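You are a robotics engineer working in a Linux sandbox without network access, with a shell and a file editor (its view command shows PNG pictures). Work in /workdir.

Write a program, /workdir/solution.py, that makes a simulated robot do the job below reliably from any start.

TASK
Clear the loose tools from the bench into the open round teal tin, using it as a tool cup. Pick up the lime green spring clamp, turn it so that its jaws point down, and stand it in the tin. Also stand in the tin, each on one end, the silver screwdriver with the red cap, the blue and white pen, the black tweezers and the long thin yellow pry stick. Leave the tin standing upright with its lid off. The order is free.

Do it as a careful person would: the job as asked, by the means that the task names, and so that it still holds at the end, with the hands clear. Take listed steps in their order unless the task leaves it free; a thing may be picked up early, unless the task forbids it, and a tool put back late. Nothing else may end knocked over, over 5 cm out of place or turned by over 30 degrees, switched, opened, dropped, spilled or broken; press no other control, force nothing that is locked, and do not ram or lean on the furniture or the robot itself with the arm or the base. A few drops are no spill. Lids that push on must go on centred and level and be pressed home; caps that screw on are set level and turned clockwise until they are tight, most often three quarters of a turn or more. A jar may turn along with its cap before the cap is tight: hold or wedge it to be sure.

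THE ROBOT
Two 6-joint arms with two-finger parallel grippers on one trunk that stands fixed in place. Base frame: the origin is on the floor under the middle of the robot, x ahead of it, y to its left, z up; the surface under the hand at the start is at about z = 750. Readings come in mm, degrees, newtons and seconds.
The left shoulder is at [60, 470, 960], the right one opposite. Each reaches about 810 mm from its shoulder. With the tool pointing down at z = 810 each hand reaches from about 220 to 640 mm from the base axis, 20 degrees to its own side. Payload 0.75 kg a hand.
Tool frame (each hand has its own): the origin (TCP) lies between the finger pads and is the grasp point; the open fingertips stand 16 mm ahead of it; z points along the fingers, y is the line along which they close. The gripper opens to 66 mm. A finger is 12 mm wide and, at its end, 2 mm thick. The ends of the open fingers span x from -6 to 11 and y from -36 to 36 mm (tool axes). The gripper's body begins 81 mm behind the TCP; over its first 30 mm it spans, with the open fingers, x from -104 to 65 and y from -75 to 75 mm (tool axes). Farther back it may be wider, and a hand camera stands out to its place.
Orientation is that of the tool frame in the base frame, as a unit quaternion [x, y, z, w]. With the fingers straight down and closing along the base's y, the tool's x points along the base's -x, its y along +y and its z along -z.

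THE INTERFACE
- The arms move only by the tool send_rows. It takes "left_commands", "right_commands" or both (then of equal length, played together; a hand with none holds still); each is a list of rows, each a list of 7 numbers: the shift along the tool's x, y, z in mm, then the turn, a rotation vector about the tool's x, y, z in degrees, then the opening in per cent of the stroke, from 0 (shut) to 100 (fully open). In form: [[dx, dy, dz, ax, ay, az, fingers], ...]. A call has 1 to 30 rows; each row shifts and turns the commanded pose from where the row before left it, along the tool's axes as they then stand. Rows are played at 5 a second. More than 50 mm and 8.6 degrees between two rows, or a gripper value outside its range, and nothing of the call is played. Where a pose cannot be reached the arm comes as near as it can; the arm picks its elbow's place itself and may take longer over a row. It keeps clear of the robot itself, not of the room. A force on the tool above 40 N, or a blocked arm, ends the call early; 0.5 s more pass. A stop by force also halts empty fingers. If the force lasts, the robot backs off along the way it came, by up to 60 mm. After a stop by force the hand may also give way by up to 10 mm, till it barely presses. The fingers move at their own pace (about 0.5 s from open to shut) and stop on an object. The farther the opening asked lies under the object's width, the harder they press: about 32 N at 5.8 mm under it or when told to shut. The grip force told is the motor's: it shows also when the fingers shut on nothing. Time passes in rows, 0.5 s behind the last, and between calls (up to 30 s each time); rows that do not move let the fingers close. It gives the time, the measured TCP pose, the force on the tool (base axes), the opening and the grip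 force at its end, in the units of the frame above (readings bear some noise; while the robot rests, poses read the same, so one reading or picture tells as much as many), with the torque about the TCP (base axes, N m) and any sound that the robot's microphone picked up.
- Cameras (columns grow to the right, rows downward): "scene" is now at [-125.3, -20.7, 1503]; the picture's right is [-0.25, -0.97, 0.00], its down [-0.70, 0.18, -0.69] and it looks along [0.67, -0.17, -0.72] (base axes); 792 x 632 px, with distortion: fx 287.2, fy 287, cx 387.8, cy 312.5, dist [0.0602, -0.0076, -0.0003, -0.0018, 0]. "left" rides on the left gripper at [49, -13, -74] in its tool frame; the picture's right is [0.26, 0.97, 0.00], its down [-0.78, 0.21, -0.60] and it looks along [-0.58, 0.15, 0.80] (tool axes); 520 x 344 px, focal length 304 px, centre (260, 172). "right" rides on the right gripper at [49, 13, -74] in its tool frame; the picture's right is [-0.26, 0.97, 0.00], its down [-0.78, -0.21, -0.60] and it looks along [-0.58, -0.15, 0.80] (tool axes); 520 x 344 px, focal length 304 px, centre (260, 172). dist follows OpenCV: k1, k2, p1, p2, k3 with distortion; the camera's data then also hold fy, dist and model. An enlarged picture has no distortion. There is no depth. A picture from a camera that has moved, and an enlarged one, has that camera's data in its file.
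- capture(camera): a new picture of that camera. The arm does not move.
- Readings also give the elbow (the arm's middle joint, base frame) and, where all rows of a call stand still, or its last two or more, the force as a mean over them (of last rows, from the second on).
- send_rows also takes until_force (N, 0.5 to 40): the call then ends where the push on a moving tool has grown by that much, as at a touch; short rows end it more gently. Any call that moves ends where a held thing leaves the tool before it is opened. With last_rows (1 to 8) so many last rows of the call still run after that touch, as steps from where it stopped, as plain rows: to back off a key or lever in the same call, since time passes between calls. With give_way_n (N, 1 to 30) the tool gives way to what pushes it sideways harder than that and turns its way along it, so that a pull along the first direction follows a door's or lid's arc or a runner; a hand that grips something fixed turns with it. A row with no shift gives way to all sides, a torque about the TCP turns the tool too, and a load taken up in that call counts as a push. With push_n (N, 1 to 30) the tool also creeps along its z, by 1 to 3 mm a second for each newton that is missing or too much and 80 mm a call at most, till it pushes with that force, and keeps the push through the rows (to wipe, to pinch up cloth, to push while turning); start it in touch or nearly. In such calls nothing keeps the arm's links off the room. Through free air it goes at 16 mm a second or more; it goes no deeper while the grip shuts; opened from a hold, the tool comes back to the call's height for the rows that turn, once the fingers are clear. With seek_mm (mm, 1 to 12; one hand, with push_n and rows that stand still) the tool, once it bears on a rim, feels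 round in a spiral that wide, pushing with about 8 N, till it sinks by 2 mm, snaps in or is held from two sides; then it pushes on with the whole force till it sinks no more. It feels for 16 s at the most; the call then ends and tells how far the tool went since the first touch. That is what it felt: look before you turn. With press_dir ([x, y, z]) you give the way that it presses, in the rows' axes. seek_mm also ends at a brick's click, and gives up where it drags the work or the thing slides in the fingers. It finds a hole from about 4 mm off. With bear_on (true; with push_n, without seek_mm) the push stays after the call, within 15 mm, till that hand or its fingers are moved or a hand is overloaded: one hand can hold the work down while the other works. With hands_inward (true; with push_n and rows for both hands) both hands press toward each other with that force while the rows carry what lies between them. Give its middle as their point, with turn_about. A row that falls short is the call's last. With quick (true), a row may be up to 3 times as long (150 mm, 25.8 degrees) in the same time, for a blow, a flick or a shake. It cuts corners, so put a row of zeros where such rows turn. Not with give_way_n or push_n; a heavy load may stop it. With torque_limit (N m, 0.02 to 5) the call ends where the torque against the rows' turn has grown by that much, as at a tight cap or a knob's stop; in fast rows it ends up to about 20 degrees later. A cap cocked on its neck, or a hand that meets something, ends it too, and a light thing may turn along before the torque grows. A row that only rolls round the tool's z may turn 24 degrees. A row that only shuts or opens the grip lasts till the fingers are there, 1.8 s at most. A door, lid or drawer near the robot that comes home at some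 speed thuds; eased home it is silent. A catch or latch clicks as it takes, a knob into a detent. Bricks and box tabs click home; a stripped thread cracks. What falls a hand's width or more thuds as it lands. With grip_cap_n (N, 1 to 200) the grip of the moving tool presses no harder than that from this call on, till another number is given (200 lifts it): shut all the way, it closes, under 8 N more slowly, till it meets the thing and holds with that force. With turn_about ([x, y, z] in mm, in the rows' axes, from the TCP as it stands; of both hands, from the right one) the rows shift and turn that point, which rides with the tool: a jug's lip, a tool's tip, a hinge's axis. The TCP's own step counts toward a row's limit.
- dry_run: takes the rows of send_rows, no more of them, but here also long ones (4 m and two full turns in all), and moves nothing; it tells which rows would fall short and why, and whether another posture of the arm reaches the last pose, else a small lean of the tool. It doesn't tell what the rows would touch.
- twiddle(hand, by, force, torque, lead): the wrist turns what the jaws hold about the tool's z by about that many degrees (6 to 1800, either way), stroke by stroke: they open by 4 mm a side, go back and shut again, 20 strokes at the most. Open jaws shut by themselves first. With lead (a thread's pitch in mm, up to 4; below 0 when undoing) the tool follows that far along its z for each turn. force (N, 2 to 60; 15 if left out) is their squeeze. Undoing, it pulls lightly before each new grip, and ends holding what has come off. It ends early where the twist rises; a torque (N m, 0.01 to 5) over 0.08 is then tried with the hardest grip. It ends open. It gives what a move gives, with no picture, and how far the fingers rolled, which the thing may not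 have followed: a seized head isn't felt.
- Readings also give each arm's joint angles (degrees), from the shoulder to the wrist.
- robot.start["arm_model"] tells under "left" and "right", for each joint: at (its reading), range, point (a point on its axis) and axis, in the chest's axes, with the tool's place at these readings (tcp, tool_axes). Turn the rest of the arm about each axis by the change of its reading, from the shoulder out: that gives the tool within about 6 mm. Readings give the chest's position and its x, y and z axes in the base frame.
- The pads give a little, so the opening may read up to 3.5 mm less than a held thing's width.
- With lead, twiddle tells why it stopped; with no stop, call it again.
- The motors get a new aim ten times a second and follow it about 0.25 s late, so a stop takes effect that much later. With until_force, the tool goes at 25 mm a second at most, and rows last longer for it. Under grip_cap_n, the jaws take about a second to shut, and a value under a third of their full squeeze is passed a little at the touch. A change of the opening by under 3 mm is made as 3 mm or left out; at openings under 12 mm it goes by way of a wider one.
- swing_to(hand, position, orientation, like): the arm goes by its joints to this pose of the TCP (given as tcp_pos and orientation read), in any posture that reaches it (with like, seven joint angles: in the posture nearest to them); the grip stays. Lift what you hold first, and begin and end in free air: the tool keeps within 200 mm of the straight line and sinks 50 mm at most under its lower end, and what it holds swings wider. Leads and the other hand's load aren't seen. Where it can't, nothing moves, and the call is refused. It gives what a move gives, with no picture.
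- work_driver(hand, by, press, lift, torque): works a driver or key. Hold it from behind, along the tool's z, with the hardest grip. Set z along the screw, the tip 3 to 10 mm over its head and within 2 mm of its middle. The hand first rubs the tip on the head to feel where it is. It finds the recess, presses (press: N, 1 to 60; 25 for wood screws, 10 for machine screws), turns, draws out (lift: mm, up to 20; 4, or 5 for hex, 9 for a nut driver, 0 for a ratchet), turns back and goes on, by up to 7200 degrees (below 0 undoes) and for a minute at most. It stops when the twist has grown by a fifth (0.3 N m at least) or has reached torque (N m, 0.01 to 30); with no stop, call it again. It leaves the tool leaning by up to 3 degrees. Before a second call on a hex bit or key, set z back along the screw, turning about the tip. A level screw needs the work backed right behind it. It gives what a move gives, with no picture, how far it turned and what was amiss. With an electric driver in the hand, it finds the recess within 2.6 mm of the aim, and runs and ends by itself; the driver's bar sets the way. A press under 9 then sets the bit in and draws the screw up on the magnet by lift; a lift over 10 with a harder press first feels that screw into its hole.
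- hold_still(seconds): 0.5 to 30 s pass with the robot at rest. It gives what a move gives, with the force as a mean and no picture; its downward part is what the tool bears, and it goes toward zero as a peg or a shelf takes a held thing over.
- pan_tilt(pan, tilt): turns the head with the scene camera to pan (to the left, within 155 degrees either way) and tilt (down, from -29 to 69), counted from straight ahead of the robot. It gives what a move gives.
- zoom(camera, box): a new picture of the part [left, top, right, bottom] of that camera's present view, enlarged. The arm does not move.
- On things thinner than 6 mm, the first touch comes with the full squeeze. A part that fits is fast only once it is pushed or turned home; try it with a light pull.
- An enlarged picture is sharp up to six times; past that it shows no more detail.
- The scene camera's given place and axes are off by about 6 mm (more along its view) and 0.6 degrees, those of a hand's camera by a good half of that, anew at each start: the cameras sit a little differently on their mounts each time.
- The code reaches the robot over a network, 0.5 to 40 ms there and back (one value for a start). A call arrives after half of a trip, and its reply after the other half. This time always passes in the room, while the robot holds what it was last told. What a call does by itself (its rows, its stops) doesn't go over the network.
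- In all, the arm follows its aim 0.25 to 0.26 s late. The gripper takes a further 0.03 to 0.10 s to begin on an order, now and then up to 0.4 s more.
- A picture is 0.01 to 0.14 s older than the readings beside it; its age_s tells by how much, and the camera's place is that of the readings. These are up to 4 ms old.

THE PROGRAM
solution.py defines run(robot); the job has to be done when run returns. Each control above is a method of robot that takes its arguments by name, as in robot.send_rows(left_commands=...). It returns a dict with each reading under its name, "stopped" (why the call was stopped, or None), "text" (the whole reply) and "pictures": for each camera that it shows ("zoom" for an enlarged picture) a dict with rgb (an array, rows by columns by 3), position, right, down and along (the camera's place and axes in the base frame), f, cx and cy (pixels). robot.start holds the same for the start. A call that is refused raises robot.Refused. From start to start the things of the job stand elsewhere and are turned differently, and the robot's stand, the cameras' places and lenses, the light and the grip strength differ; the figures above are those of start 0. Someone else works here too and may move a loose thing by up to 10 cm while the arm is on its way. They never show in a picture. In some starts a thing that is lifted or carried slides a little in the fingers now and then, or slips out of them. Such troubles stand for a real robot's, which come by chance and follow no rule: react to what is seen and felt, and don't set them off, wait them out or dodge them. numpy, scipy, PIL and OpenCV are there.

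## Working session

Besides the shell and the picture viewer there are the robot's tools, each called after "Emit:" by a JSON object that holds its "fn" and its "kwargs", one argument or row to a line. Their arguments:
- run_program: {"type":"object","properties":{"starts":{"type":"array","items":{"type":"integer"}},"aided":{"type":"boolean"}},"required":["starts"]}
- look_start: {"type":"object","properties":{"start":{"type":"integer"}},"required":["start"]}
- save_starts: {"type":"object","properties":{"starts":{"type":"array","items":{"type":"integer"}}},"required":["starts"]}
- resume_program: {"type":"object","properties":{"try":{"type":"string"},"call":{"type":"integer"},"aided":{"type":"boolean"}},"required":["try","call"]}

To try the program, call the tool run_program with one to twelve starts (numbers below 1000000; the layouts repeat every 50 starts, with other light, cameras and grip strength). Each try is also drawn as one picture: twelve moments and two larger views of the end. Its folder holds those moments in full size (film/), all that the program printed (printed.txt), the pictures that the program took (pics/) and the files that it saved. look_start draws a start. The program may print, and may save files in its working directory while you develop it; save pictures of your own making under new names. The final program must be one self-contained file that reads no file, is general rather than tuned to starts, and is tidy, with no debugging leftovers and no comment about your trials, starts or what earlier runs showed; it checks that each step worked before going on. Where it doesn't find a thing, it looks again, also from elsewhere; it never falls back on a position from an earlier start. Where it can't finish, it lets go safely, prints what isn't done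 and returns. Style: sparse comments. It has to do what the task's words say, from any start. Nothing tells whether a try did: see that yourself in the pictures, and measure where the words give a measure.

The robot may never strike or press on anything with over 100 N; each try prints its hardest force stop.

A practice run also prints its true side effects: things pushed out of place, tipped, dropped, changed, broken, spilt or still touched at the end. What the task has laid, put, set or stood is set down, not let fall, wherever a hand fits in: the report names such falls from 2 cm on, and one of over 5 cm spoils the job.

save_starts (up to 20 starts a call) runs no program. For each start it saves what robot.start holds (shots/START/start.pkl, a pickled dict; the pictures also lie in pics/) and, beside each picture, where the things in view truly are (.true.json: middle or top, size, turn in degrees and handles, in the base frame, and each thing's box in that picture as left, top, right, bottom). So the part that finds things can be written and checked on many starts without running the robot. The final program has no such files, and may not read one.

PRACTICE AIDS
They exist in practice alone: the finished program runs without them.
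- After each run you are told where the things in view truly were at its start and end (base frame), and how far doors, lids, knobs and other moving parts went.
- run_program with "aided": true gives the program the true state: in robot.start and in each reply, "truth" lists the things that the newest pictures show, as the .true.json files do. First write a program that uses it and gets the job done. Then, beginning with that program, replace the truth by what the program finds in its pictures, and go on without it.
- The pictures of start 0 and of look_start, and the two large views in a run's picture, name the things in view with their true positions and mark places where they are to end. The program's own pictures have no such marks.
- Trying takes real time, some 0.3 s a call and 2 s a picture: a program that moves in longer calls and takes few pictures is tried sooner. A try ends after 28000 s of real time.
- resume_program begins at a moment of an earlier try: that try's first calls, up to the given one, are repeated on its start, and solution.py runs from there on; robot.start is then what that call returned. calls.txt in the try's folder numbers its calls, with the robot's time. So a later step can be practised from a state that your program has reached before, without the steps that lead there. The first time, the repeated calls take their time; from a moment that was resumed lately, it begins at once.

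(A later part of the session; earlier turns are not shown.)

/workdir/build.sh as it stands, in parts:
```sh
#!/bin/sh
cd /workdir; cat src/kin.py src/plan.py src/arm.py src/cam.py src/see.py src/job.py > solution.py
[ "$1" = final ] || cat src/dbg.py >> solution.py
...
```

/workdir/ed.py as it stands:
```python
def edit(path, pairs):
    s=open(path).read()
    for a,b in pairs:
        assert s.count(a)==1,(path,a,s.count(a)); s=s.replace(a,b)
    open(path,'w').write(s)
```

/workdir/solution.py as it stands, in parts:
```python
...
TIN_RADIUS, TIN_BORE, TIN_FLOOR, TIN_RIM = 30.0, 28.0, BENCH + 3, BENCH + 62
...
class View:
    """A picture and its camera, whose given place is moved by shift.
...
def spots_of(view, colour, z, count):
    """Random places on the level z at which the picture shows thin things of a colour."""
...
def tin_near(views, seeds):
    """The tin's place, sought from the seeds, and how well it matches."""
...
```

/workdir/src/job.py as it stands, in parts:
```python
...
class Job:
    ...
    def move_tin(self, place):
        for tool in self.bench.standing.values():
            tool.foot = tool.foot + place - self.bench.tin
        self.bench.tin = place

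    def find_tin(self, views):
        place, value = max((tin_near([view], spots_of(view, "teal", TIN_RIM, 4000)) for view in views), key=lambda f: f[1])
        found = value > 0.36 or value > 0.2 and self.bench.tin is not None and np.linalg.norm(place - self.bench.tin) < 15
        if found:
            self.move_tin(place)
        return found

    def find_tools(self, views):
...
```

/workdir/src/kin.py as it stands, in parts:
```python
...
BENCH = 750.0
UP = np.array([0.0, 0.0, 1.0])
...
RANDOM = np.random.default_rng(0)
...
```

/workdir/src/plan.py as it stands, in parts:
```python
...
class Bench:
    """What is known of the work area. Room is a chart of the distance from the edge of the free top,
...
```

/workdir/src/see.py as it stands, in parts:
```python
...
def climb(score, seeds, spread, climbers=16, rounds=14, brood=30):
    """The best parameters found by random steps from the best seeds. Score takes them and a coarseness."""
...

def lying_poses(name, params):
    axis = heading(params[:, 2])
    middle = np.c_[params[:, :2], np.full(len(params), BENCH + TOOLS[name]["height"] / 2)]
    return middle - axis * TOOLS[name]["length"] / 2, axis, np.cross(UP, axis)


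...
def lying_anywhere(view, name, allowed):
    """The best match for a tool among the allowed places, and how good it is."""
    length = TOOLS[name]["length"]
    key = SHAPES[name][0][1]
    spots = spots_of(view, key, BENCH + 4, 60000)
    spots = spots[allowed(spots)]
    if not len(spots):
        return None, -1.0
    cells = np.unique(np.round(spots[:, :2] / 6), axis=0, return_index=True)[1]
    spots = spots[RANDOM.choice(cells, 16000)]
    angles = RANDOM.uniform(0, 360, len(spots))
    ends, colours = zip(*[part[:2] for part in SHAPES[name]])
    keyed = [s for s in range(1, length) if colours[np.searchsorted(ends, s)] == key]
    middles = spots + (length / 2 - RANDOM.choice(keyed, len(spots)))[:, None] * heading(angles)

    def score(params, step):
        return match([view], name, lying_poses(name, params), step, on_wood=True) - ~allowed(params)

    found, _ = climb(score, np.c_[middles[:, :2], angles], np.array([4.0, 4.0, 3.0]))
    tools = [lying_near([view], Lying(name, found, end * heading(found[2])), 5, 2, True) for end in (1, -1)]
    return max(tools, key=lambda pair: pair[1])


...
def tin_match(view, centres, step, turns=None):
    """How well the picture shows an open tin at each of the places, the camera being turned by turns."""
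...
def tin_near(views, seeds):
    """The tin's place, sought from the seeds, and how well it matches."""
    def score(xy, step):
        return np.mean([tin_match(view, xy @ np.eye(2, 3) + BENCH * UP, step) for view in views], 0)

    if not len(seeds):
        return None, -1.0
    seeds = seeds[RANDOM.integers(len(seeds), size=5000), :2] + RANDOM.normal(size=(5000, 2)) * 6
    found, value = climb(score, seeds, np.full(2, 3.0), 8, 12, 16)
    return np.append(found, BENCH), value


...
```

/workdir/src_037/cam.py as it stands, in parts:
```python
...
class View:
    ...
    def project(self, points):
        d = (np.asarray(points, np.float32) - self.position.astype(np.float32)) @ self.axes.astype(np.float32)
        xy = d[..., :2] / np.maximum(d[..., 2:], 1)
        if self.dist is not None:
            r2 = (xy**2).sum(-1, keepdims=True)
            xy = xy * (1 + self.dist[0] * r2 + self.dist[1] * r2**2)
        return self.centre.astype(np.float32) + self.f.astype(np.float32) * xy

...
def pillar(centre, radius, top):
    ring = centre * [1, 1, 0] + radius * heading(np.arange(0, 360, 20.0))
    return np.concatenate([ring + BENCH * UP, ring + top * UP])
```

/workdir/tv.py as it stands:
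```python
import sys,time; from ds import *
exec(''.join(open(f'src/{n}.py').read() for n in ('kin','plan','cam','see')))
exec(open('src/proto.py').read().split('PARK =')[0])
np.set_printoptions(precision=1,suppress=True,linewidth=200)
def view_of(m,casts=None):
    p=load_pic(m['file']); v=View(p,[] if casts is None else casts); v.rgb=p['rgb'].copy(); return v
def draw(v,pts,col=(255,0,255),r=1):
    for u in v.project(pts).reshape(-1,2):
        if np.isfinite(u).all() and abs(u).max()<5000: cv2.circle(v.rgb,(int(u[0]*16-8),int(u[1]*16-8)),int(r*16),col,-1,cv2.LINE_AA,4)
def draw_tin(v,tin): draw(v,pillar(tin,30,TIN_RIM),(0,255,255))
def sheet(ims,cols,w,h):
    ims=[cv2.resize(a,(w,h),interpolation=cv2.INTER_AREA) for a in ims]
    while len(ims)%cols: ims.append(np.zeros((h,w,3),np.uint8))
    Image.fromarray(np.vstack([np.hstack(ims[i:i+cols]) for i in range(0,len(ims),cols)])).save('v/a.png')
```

View /workdir/v/a.png

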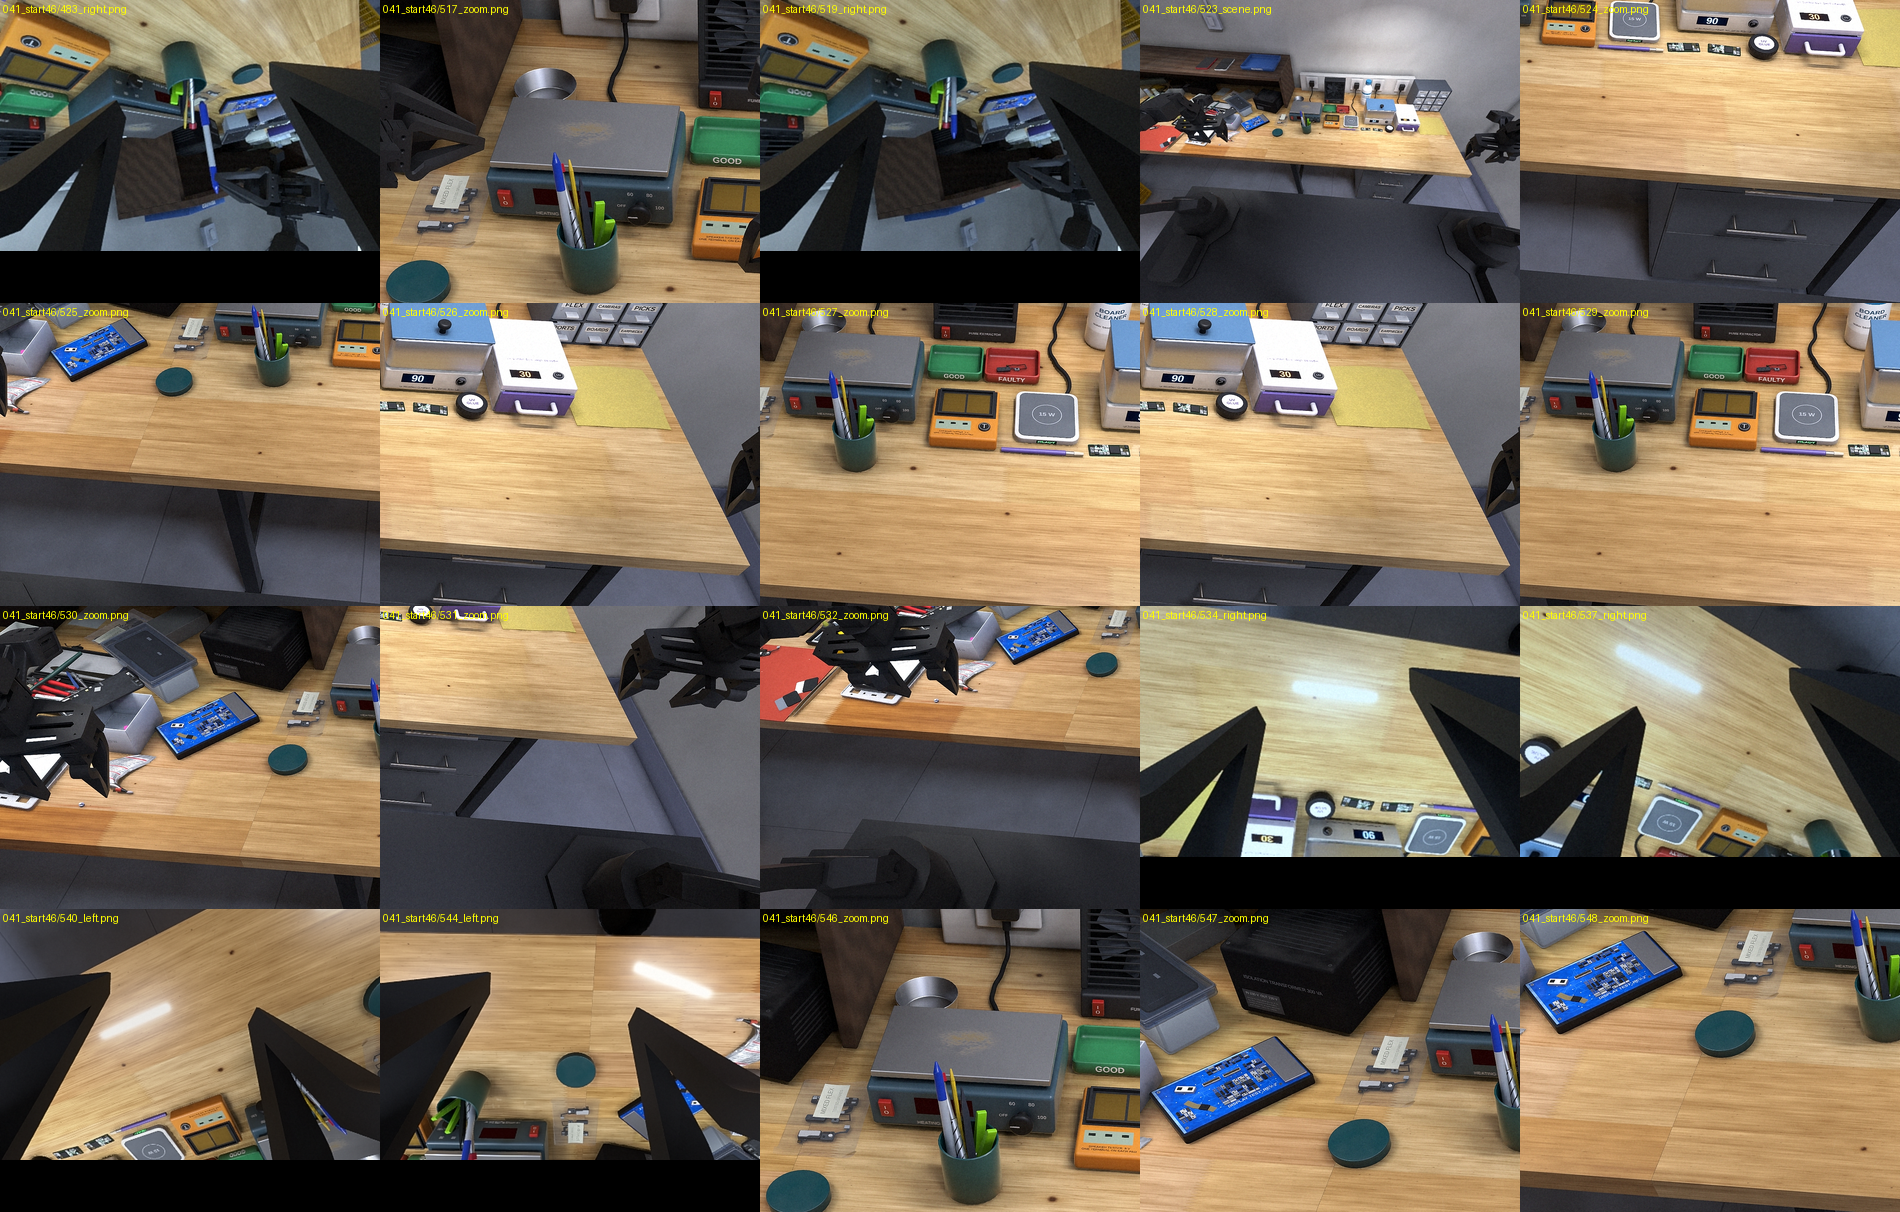

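```bash
cd /workdir && cat sv.py; cat runs/041_start46/pics/546_zoom.json | head -c 600; cat > t38.py <<'EOF'
import sys,json,glob,cv2,numpy as np
from solution import *
def load(f,casts):
    j=json.load(open(f[:-4]+'.json')); j['rgb']=cv2.imread(f)[...,::-1].copy(); return View(j,casts)
if __name__=='__main__':
    d=sys.argv[1]; casts=[]
    for f in sorted(glob.glob(d+'/pics/*_zoom.png')+glob.glob(d+'/pics/*_scene.png')):
        if f.endswith('000_scene.png'): continue
        v=load(f,casts)
        if 'zoom' in f:
            p,val=tin_near([v],spots_of(v,'teal',TIN_RIM,4000))
            true=np.array([[float(sys.argv[2]),float(sys.argv[3]),750]])
            p2,val2=tin_near([v],true)
            print(f.split('/')[-1],None if p is None else p[:2].round(), '%.2f'%val,'| near true',p2[:2].round(),'%.2f'%val2)
EOF
python t38.py runs/041_start46 636 205
```

```text
from tv import *
import glob,pickle,os
def surveys(d):
    fs=sorted(f for f in glob.glob(d+'/pics/*.png') if not os.path.basename(f).startswith('000'))
    meta=pickle.load(open(d+'/meta.pkl','rb'))
    assert len(fs)==len(meta),(len(fs),len(meta))
    for f,m in zip(fs,meta): m['file']=f
    return meta
{"position": [-126.6, 7.0, 1497.6], "right": [0.0873, -0.9962, 0.0], "down": [-0.7634, -0.0669, -0.6424], "along": [0.64, 0.0561, -0.7663], "f": 2177.5, "cx": 688.2, "cy": 813.7, "age_s": 0.028}006_zoom.png [738. 151.] 0.25 | near true [674. 195.] -0.24
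007_zoom.png [639. 193.] 0.70 | near true [639. 193.] 0.70
038_zoom.png [638. 194.] 0.70 | near true [638. 194.] 0.70
043_zoom.png [638. 194.] 0.72 | near true [638. 194.] 0.72
047_zoom.png [638. 194.] 0.69 | near true [638. 194.] 0.69
078_zoom.png [639. 193.] 0.58 | near true [639. 193.] 0.58
085_zoom.png [738. 151.] 0.26 | near true [676. 214.] -0.28
086_zoom.png [639. 193.] 0.58 | near true [639. 193.] 0.58
114_zoom.png [639. 193.] 0.57 | near true [640. 193.] 0.57
119_zoom.png [640. 193.] 0.58 | near true [640. 193.] 0.58
123_zoom.png [640. 193.] 0.56 | near true [640. 193.] 0.56
162_zoom.png [639. 193.] 0.59 | near true [639. 193.] 0.59
168_zoom.png [738. 151.] 0.26 | near true [667. 197.] -0.29
169_zoom.png [639. 193.] 0.59 | near true [639. 193.] 0.59
170_zoom.png [ 843. -287.] 0.21 | near true [644. 199.] -0.12
171_zoom.png [639. 193.] 0.60 | near true [639. 193.] 0.60
172_zoom.png [714. 799.] 0.25 | near true [633. 194.] 0.30
173_zoom.png [ 577. -770.] 0.24 | near true [640. 214.] -0.11
174_zoom.png [523. 744.] 0.24 | near true [722. 186.] -0.04
214_zoom.png [639. 193.] 0.58 | near true [639. 193.] 0.58
219_zoom.png [639. 193.] 0.58 | near true [639. 193.] 0.58
223_zoom.png [639. 193.] 0.58 | near true [639. 193.] 0.58
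258_zoom.png [639. 193.] 0.55 | near true [639. 193.] 0.55
264_zoom.png [738. 151.] 0.26 | near true [641. 224.] -0.31
265_zoom.png [639. 193.] 0.54 | near true [639. 193.] 0.54
293_zoom.png [639. 193.] 0.56 | near true [639. 193.] 0.56
297_zoom.png [639. 193.] 0.55 | near true [639. 193.] 0.55
301_zoom.png [639. 193.] 0.56 | near true [639. 193.] 0.56
329_zoom.png [639. 193.] 0.55 | near true [639. 193.] 0.55
332_zoom.png [639. 193.] 0.55 | near true [639. 193.] 0.55
336_zoom.png [639. 193.] 0.56 | near true [639. 193.] 0.56
370_zoom.png [639. 193.] 0.50 | near true [639. 193.] 0.50
376_zoom.png [738. 151.] 0.26 | near true [667. 192.] -0.30
377_zoom.png [639. 193.] 0.47 | near true [639. 193.] 0.47
418_zoom.png [738. 151.] 0.25 | near true [666. 202.] -0.30
419_zoom.png [639. 193.] 0.48 | near true [639. 193.] 0.48
446_zoom.png [639. 193.] 0.51 | near true [639. 193.] 0.51
450_zoom.png [639. 193.] 0.52 | near true [639. 193.] 0.52
454_zoom.png [639. 193.] 0.52 | near true [639. 193.] 0.52
475_zoom.png [640. 193.] 0.53 | near true [640. 193.] 0.53
478_zoom.png [640. 193.] 0.54 | near true [640. 193.] 0.54
482_zoom.png [640. 193.] 0.53 | near true [640. 193.] 0.53
517_zoom.png [640. 194.] 0.46 | near true [640. 194.] 0.46
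524_zoom.png [738. 151.] 0.26 | near true [669. 223.] -0.29
525_zoom.png [640. 194.] 0.46 | near true [640. 194.] 0.46
526_zoom.png [ 843. -287.] 0.20 | near true [644. 198.] -0.07
527_zoom.png [640. 194.] 0.47 | near true [640. 194.] 0.47
528_zoom.png [ 842. -287.] 0.20 | near true [643. 208.] -0.09
529_zoom.png [640. 194.] 0.47 | near true [640. 194.] 0.47
530_zoom.png [710. 783.] 0.27 | near true [631. 195.] 0.18
531_zoom.png [ 554. -875.] 0.14 | near true [643. 180.] -0.07
532_zoom.png [523. 746.] 0.25 | near true [747. 214.] 0.15
546_zoom.png [554. 342.] 0.37 | near true [640. 194.] 0.47
547_zoom.png [741. 274.] 0.23 | near true [640. 194.] 0.25
548_zoom.png [640. 194.] 0.36 | near true [640. 194.] 0.36
```

```bash
cd /workdir && nproc && cat > t39.py <<'EOF'
import time
from t38 import *
from multiprocessing import Pool
cv2.setNumThreads(1)
def variant(views,seeds,n,climbers,jit):
    def score(xy, step):
        return np.mean([tin_match(view, xy @ np.eye(2, 3) + BENCH * UP, step) for view in views], 0)
    seeds = seeds[RANDOM.integers(len(seeds), size=n), :2] + RANDOM.normal(size=(n, 2)) * jit
    found, value = climb(score, seeds, np.full(2, 3.0), climbers, 12, 16)
    return np.append(found, BENCH), value
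def gridv(views,seeds,cell,climbers,spread):
    def score(xy, step):
        return np.mean([tin_match(view, xy @ np.eye(2, 3) + BENCH * UP, step) for view in views], 0)
    seeds = np.unique(np.round(seeds[:, :2] / 12), axis=0) * 12
    n=max(500,int(len(seeds)*(12/cell)**2))
    seeds = seeds[np.arange(n)%len(seeds)] + RANDOM.uniform(-6,6,size=(n, 2))
    found, value = climb(score, seeds, np.full(2, spread), climbers, 12, 16)
    return np.append(found, BENCH), value
V={'now':lambda v,s:variant(v,s,5000,8,6),'16':lambda v,s:variant(v,s,5000,20,6),'big':lambda v,s:variant(v,s,16000,16,6),'grid':lambda v,s:gridv(v,s,3,16,3.0)}
def job(f):
    casts=[]
    for g in ('006','007'): load('runs/041_start46/pics/%s_zoom.png'%g,casts)
    v=load('runs/041_start46/pics/%s_zoom.png'%f,casts); out=[]
    for k,fn in V.items():
        t=time.process_time(); ok=0
        for _ in range(20):
            p,val=fn([v],spots_of(v,'teal',TIN_RIM,4000)); ok+=np.hypot(p[0]-640,p[1]-194)<3
        out.append('%s %d/20 %.2fs'%(k,ok,(time.process_time()-t)/20))
    s=spots_of(v,'teal',TIN_RIM,4000)
    return f,out,'near share %.3f'%(np.hypot(s[:,0]-640,s[:,1]-194)<15).mean()
if __name__=='__main__':
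    for r in Pool(4).imap(job,['007','169','377','419','517','525','527','546']): print(r)
EOF
OMP_NUM_THREADS=1 timeout 550 python t39.py
```

```text
2
('007', ['now 20/20 0.07s', '16 20/20 0.10s', 'big 20/20 0.19s', 'grid 20/20 0.07s'], 'near share 0.049')
('169', ['now 20/20 0.07s', '16 20/20 0.10s', 'big 20/20 0.18s', 'grid 20/20 0.08s'], 'near share 0.020')
('377', ['now 20/20 0.07s', '16 20/20 0.10s', 'big 20/20 0.18s', 'grid 20/20 0.07s'], 'near share 0.021')
('419', ['now 20/20 0.08s', '16 20/20 0.10s', 'big 20/20 0.18s', 'grid 20/20 0.08s'], 'near share 0.022')
('517', ['now 7/20 0.07s', '16 14/20 0.11s', 'big 16/20 0.21s', 'grid 19/20 0.08s'], 'near share 0.000')
('525', ['now 12/20 0.07s', '16 16/20 0.10s', 'big 20/20 0.20s', 'grid 20/20 0.08s'], 'near share 0.001')
('527', ['now 15/20 0.07s', '16 15/20 0.11s', 'big 18/20 0.20s', 'grid 20/20 0.09s'], 'near share 0.001')
('546', ['now 10/20 0.07s', '16 10/20 0.12s', 'big 11/20 0.20s', 'grid 19/20 0.08s'], 'near share 0.001')
```

```bash
cd /workdir && cp -r src src_040 && PYTHONPATH=. python - <<'EOF'
from ed import edit
edit('src/see.py', [('''    seeds = seeds[RANDOM.integers(len(seeds), size=5000), :2] + RANDOM.normal(size=(5000, 2)) * 6
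    found, value = climb(score, seeds, np.full(2, 3.0), 8, 12, 16)
''','''    seeds = evenly(seeds, 12, 12000)[:, :2] + RANDOM.normal(size=(12000, 2)) * 8
    found, value = climb(score, seeds, np.full(2, 3.0), 16, 12, 16)
'''),
('''def lying_poses(name, params):''','''def evenly(spots, cell, count):
    """Draws from the spots so that every square of that size which holds any is as likely as the next."""
    firsts = np.unique(np.round(spots[:, :2] / cell), axis=0, return_index=True)[1]
    return spots[RANDOM.choice(firsts, count)]


def lying_poses(name, params):'''),
('''    cells = np.unique(np.round(spots[:, :2] / 6), axis=0, return_index=True)[1]
    spots = spots[RANDOM.choice(cells, 16000)]
''','''    spots = evenly(spots, 6, 16000)
''')])
edit('src/job.py', [('''        place, value = max((tin_near([view], spots_of(view, "teal", TIN_RIM, 4000)) for view in views), key=lambda f: f[1])
        found = value > 0.36 or value > 0.2 and self.bench.tin is not None and np.linalg.norm(place - self.bench.tin) < 15
        if found:
            self.move_tin(place)
        return found
''','''        """Seeks the tin in all of each view; where it was last seen, a weaker match will do."""
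        last = self.bench.tin
        fits = [tin_near([view], spots_of(view, "teal", TIN_RIM, 30000)) for view in views]
        if last is not None:
            fits += [tin_near([view], last[None]) for view in views]
        fits = [(place, value) for place, value in fits
                if value > 0.36 or value > 0.2 and last is not None and np.linalg.norm(place - last) < 15]
        if fits:
            self.move_tin(max(fits, key=lambda fit: fit[1])[0])
        return bool(fits)
''')])
EOF
./build.sh final; cat > t40.py <<'EOF'
from t38 import *
from multiprocessing import Pool
cv2.setNumThreads(1)
def one(f):
    casts=[]
    for g in ('006','007'): load('runs/041_start46/pics/%s_zoom.png'%g,casts)
    v=load('runs/041_start46/pics/%s_zoom.png'%f,casts); ok=0
    for _ in range(20):
        p,val=tin_near([v],spots_of(v,'teal',TIN_RIM,30000)); ok+=np.hypot(p[0]-640,p[1]-194)<3
    return f,int(ok)
def whole(d):
    casts=[]; job=Job.__new__(Job); job.bench=Bench(); fs=sorted(glob.glob(d+'/pics/*_zoom.png'),key=lambda f:int(f.split('/')[-1].split('_')[0]))
    job.find_tin([load(f,casts) for f in fs[:2]]); first=job.bench.tin; rows=[]; false=[]
    for f in fs[2::2]:
        v=load(f,casts); uv=v.project(pillar(first,32,TIN_RIM))
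        p,val=tin_near([v],spots_of(v,'teal',TIN_RIM,30000))
        if (uv>0).all() and (uv<v.size).all(): rows.append((np.linalg.norm(p-first),val))
        elif p is not None and np.linalg.norm(p-first)>15: false.append(val)
    r=np.array(rows); return '%s n=%d missed %d least %.2f best false %.2f'%(d[5:],len(r),(r[:,0]>10).sum(),r[:,1].min(),max(false,default=0))
if __name__=='__main__':
    with Pool(2) as pool:
        print(pool.map(one,['007','419','517','525','527','546']))
        for r in pool.imap(whole,sorted(glob.glob('runs/039_*')+glob.glob('runs/04[01]_*'))): print(r,flush=True)
EOF
OMP_NUM_THREADS=1 timeout 560 python t40.py
```

```text
[('007', 20), ('419', 20), ('517', 20), ('525', 20), ('527', 20), ('546', 20)]
039_start202 n=17 missed 0 least 0.61 best false 0.00
039_start207 n=13 missed 0 least 0.52 best false 0.27
039_start213 n=11 missed 0 least 0.61 best false 0.00
039_start224 n=10 missed 0 least 0.65 best false 0.25
040_start34 n=17 missed 0 least 0.62 best false 0.00
040_start35 n=17 missed 0 least 0.53 best false 0.00
040_start36 n=10 missed 0 least 0.66 best false 0.00
040_start37 n=10 missed 0 least 0.61 best false 0.25
040_start38 n=16 missed 0 least 0.55 best false 0.00
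040_start39 n=17 missed 0 least 0.57 best false 0.00
041_start40 n=20 missed 0 least 0.41 best false 0.00
041_start41 n=12 missed 0 least 0.60 best false 0.00
041_start42 n=18 missed 0 least 0.55 best false 0.23
041_start43 n=12 missed 0 least 0.63 best false 0.23
041_start44 n=18 missed 0 least 0.65 best false 0.00
041_start45 n=16 missed 0 least 0.57 best false 0.00
041_start46 n=18 missed 0 least 0.46 best false 0.26
041_start47 n=15 missed 0 least 0.55 best false 0.32
041_start48 n=19 missed 0 least 0.53 best false 0.29
041_start49 n=17 missed 0 least 0.66 best false 0.00
```

```bash
cd /workdir && cp solution.py final_042.py && awk 'length>126' solution.py | wc -l
```

```text
0
```

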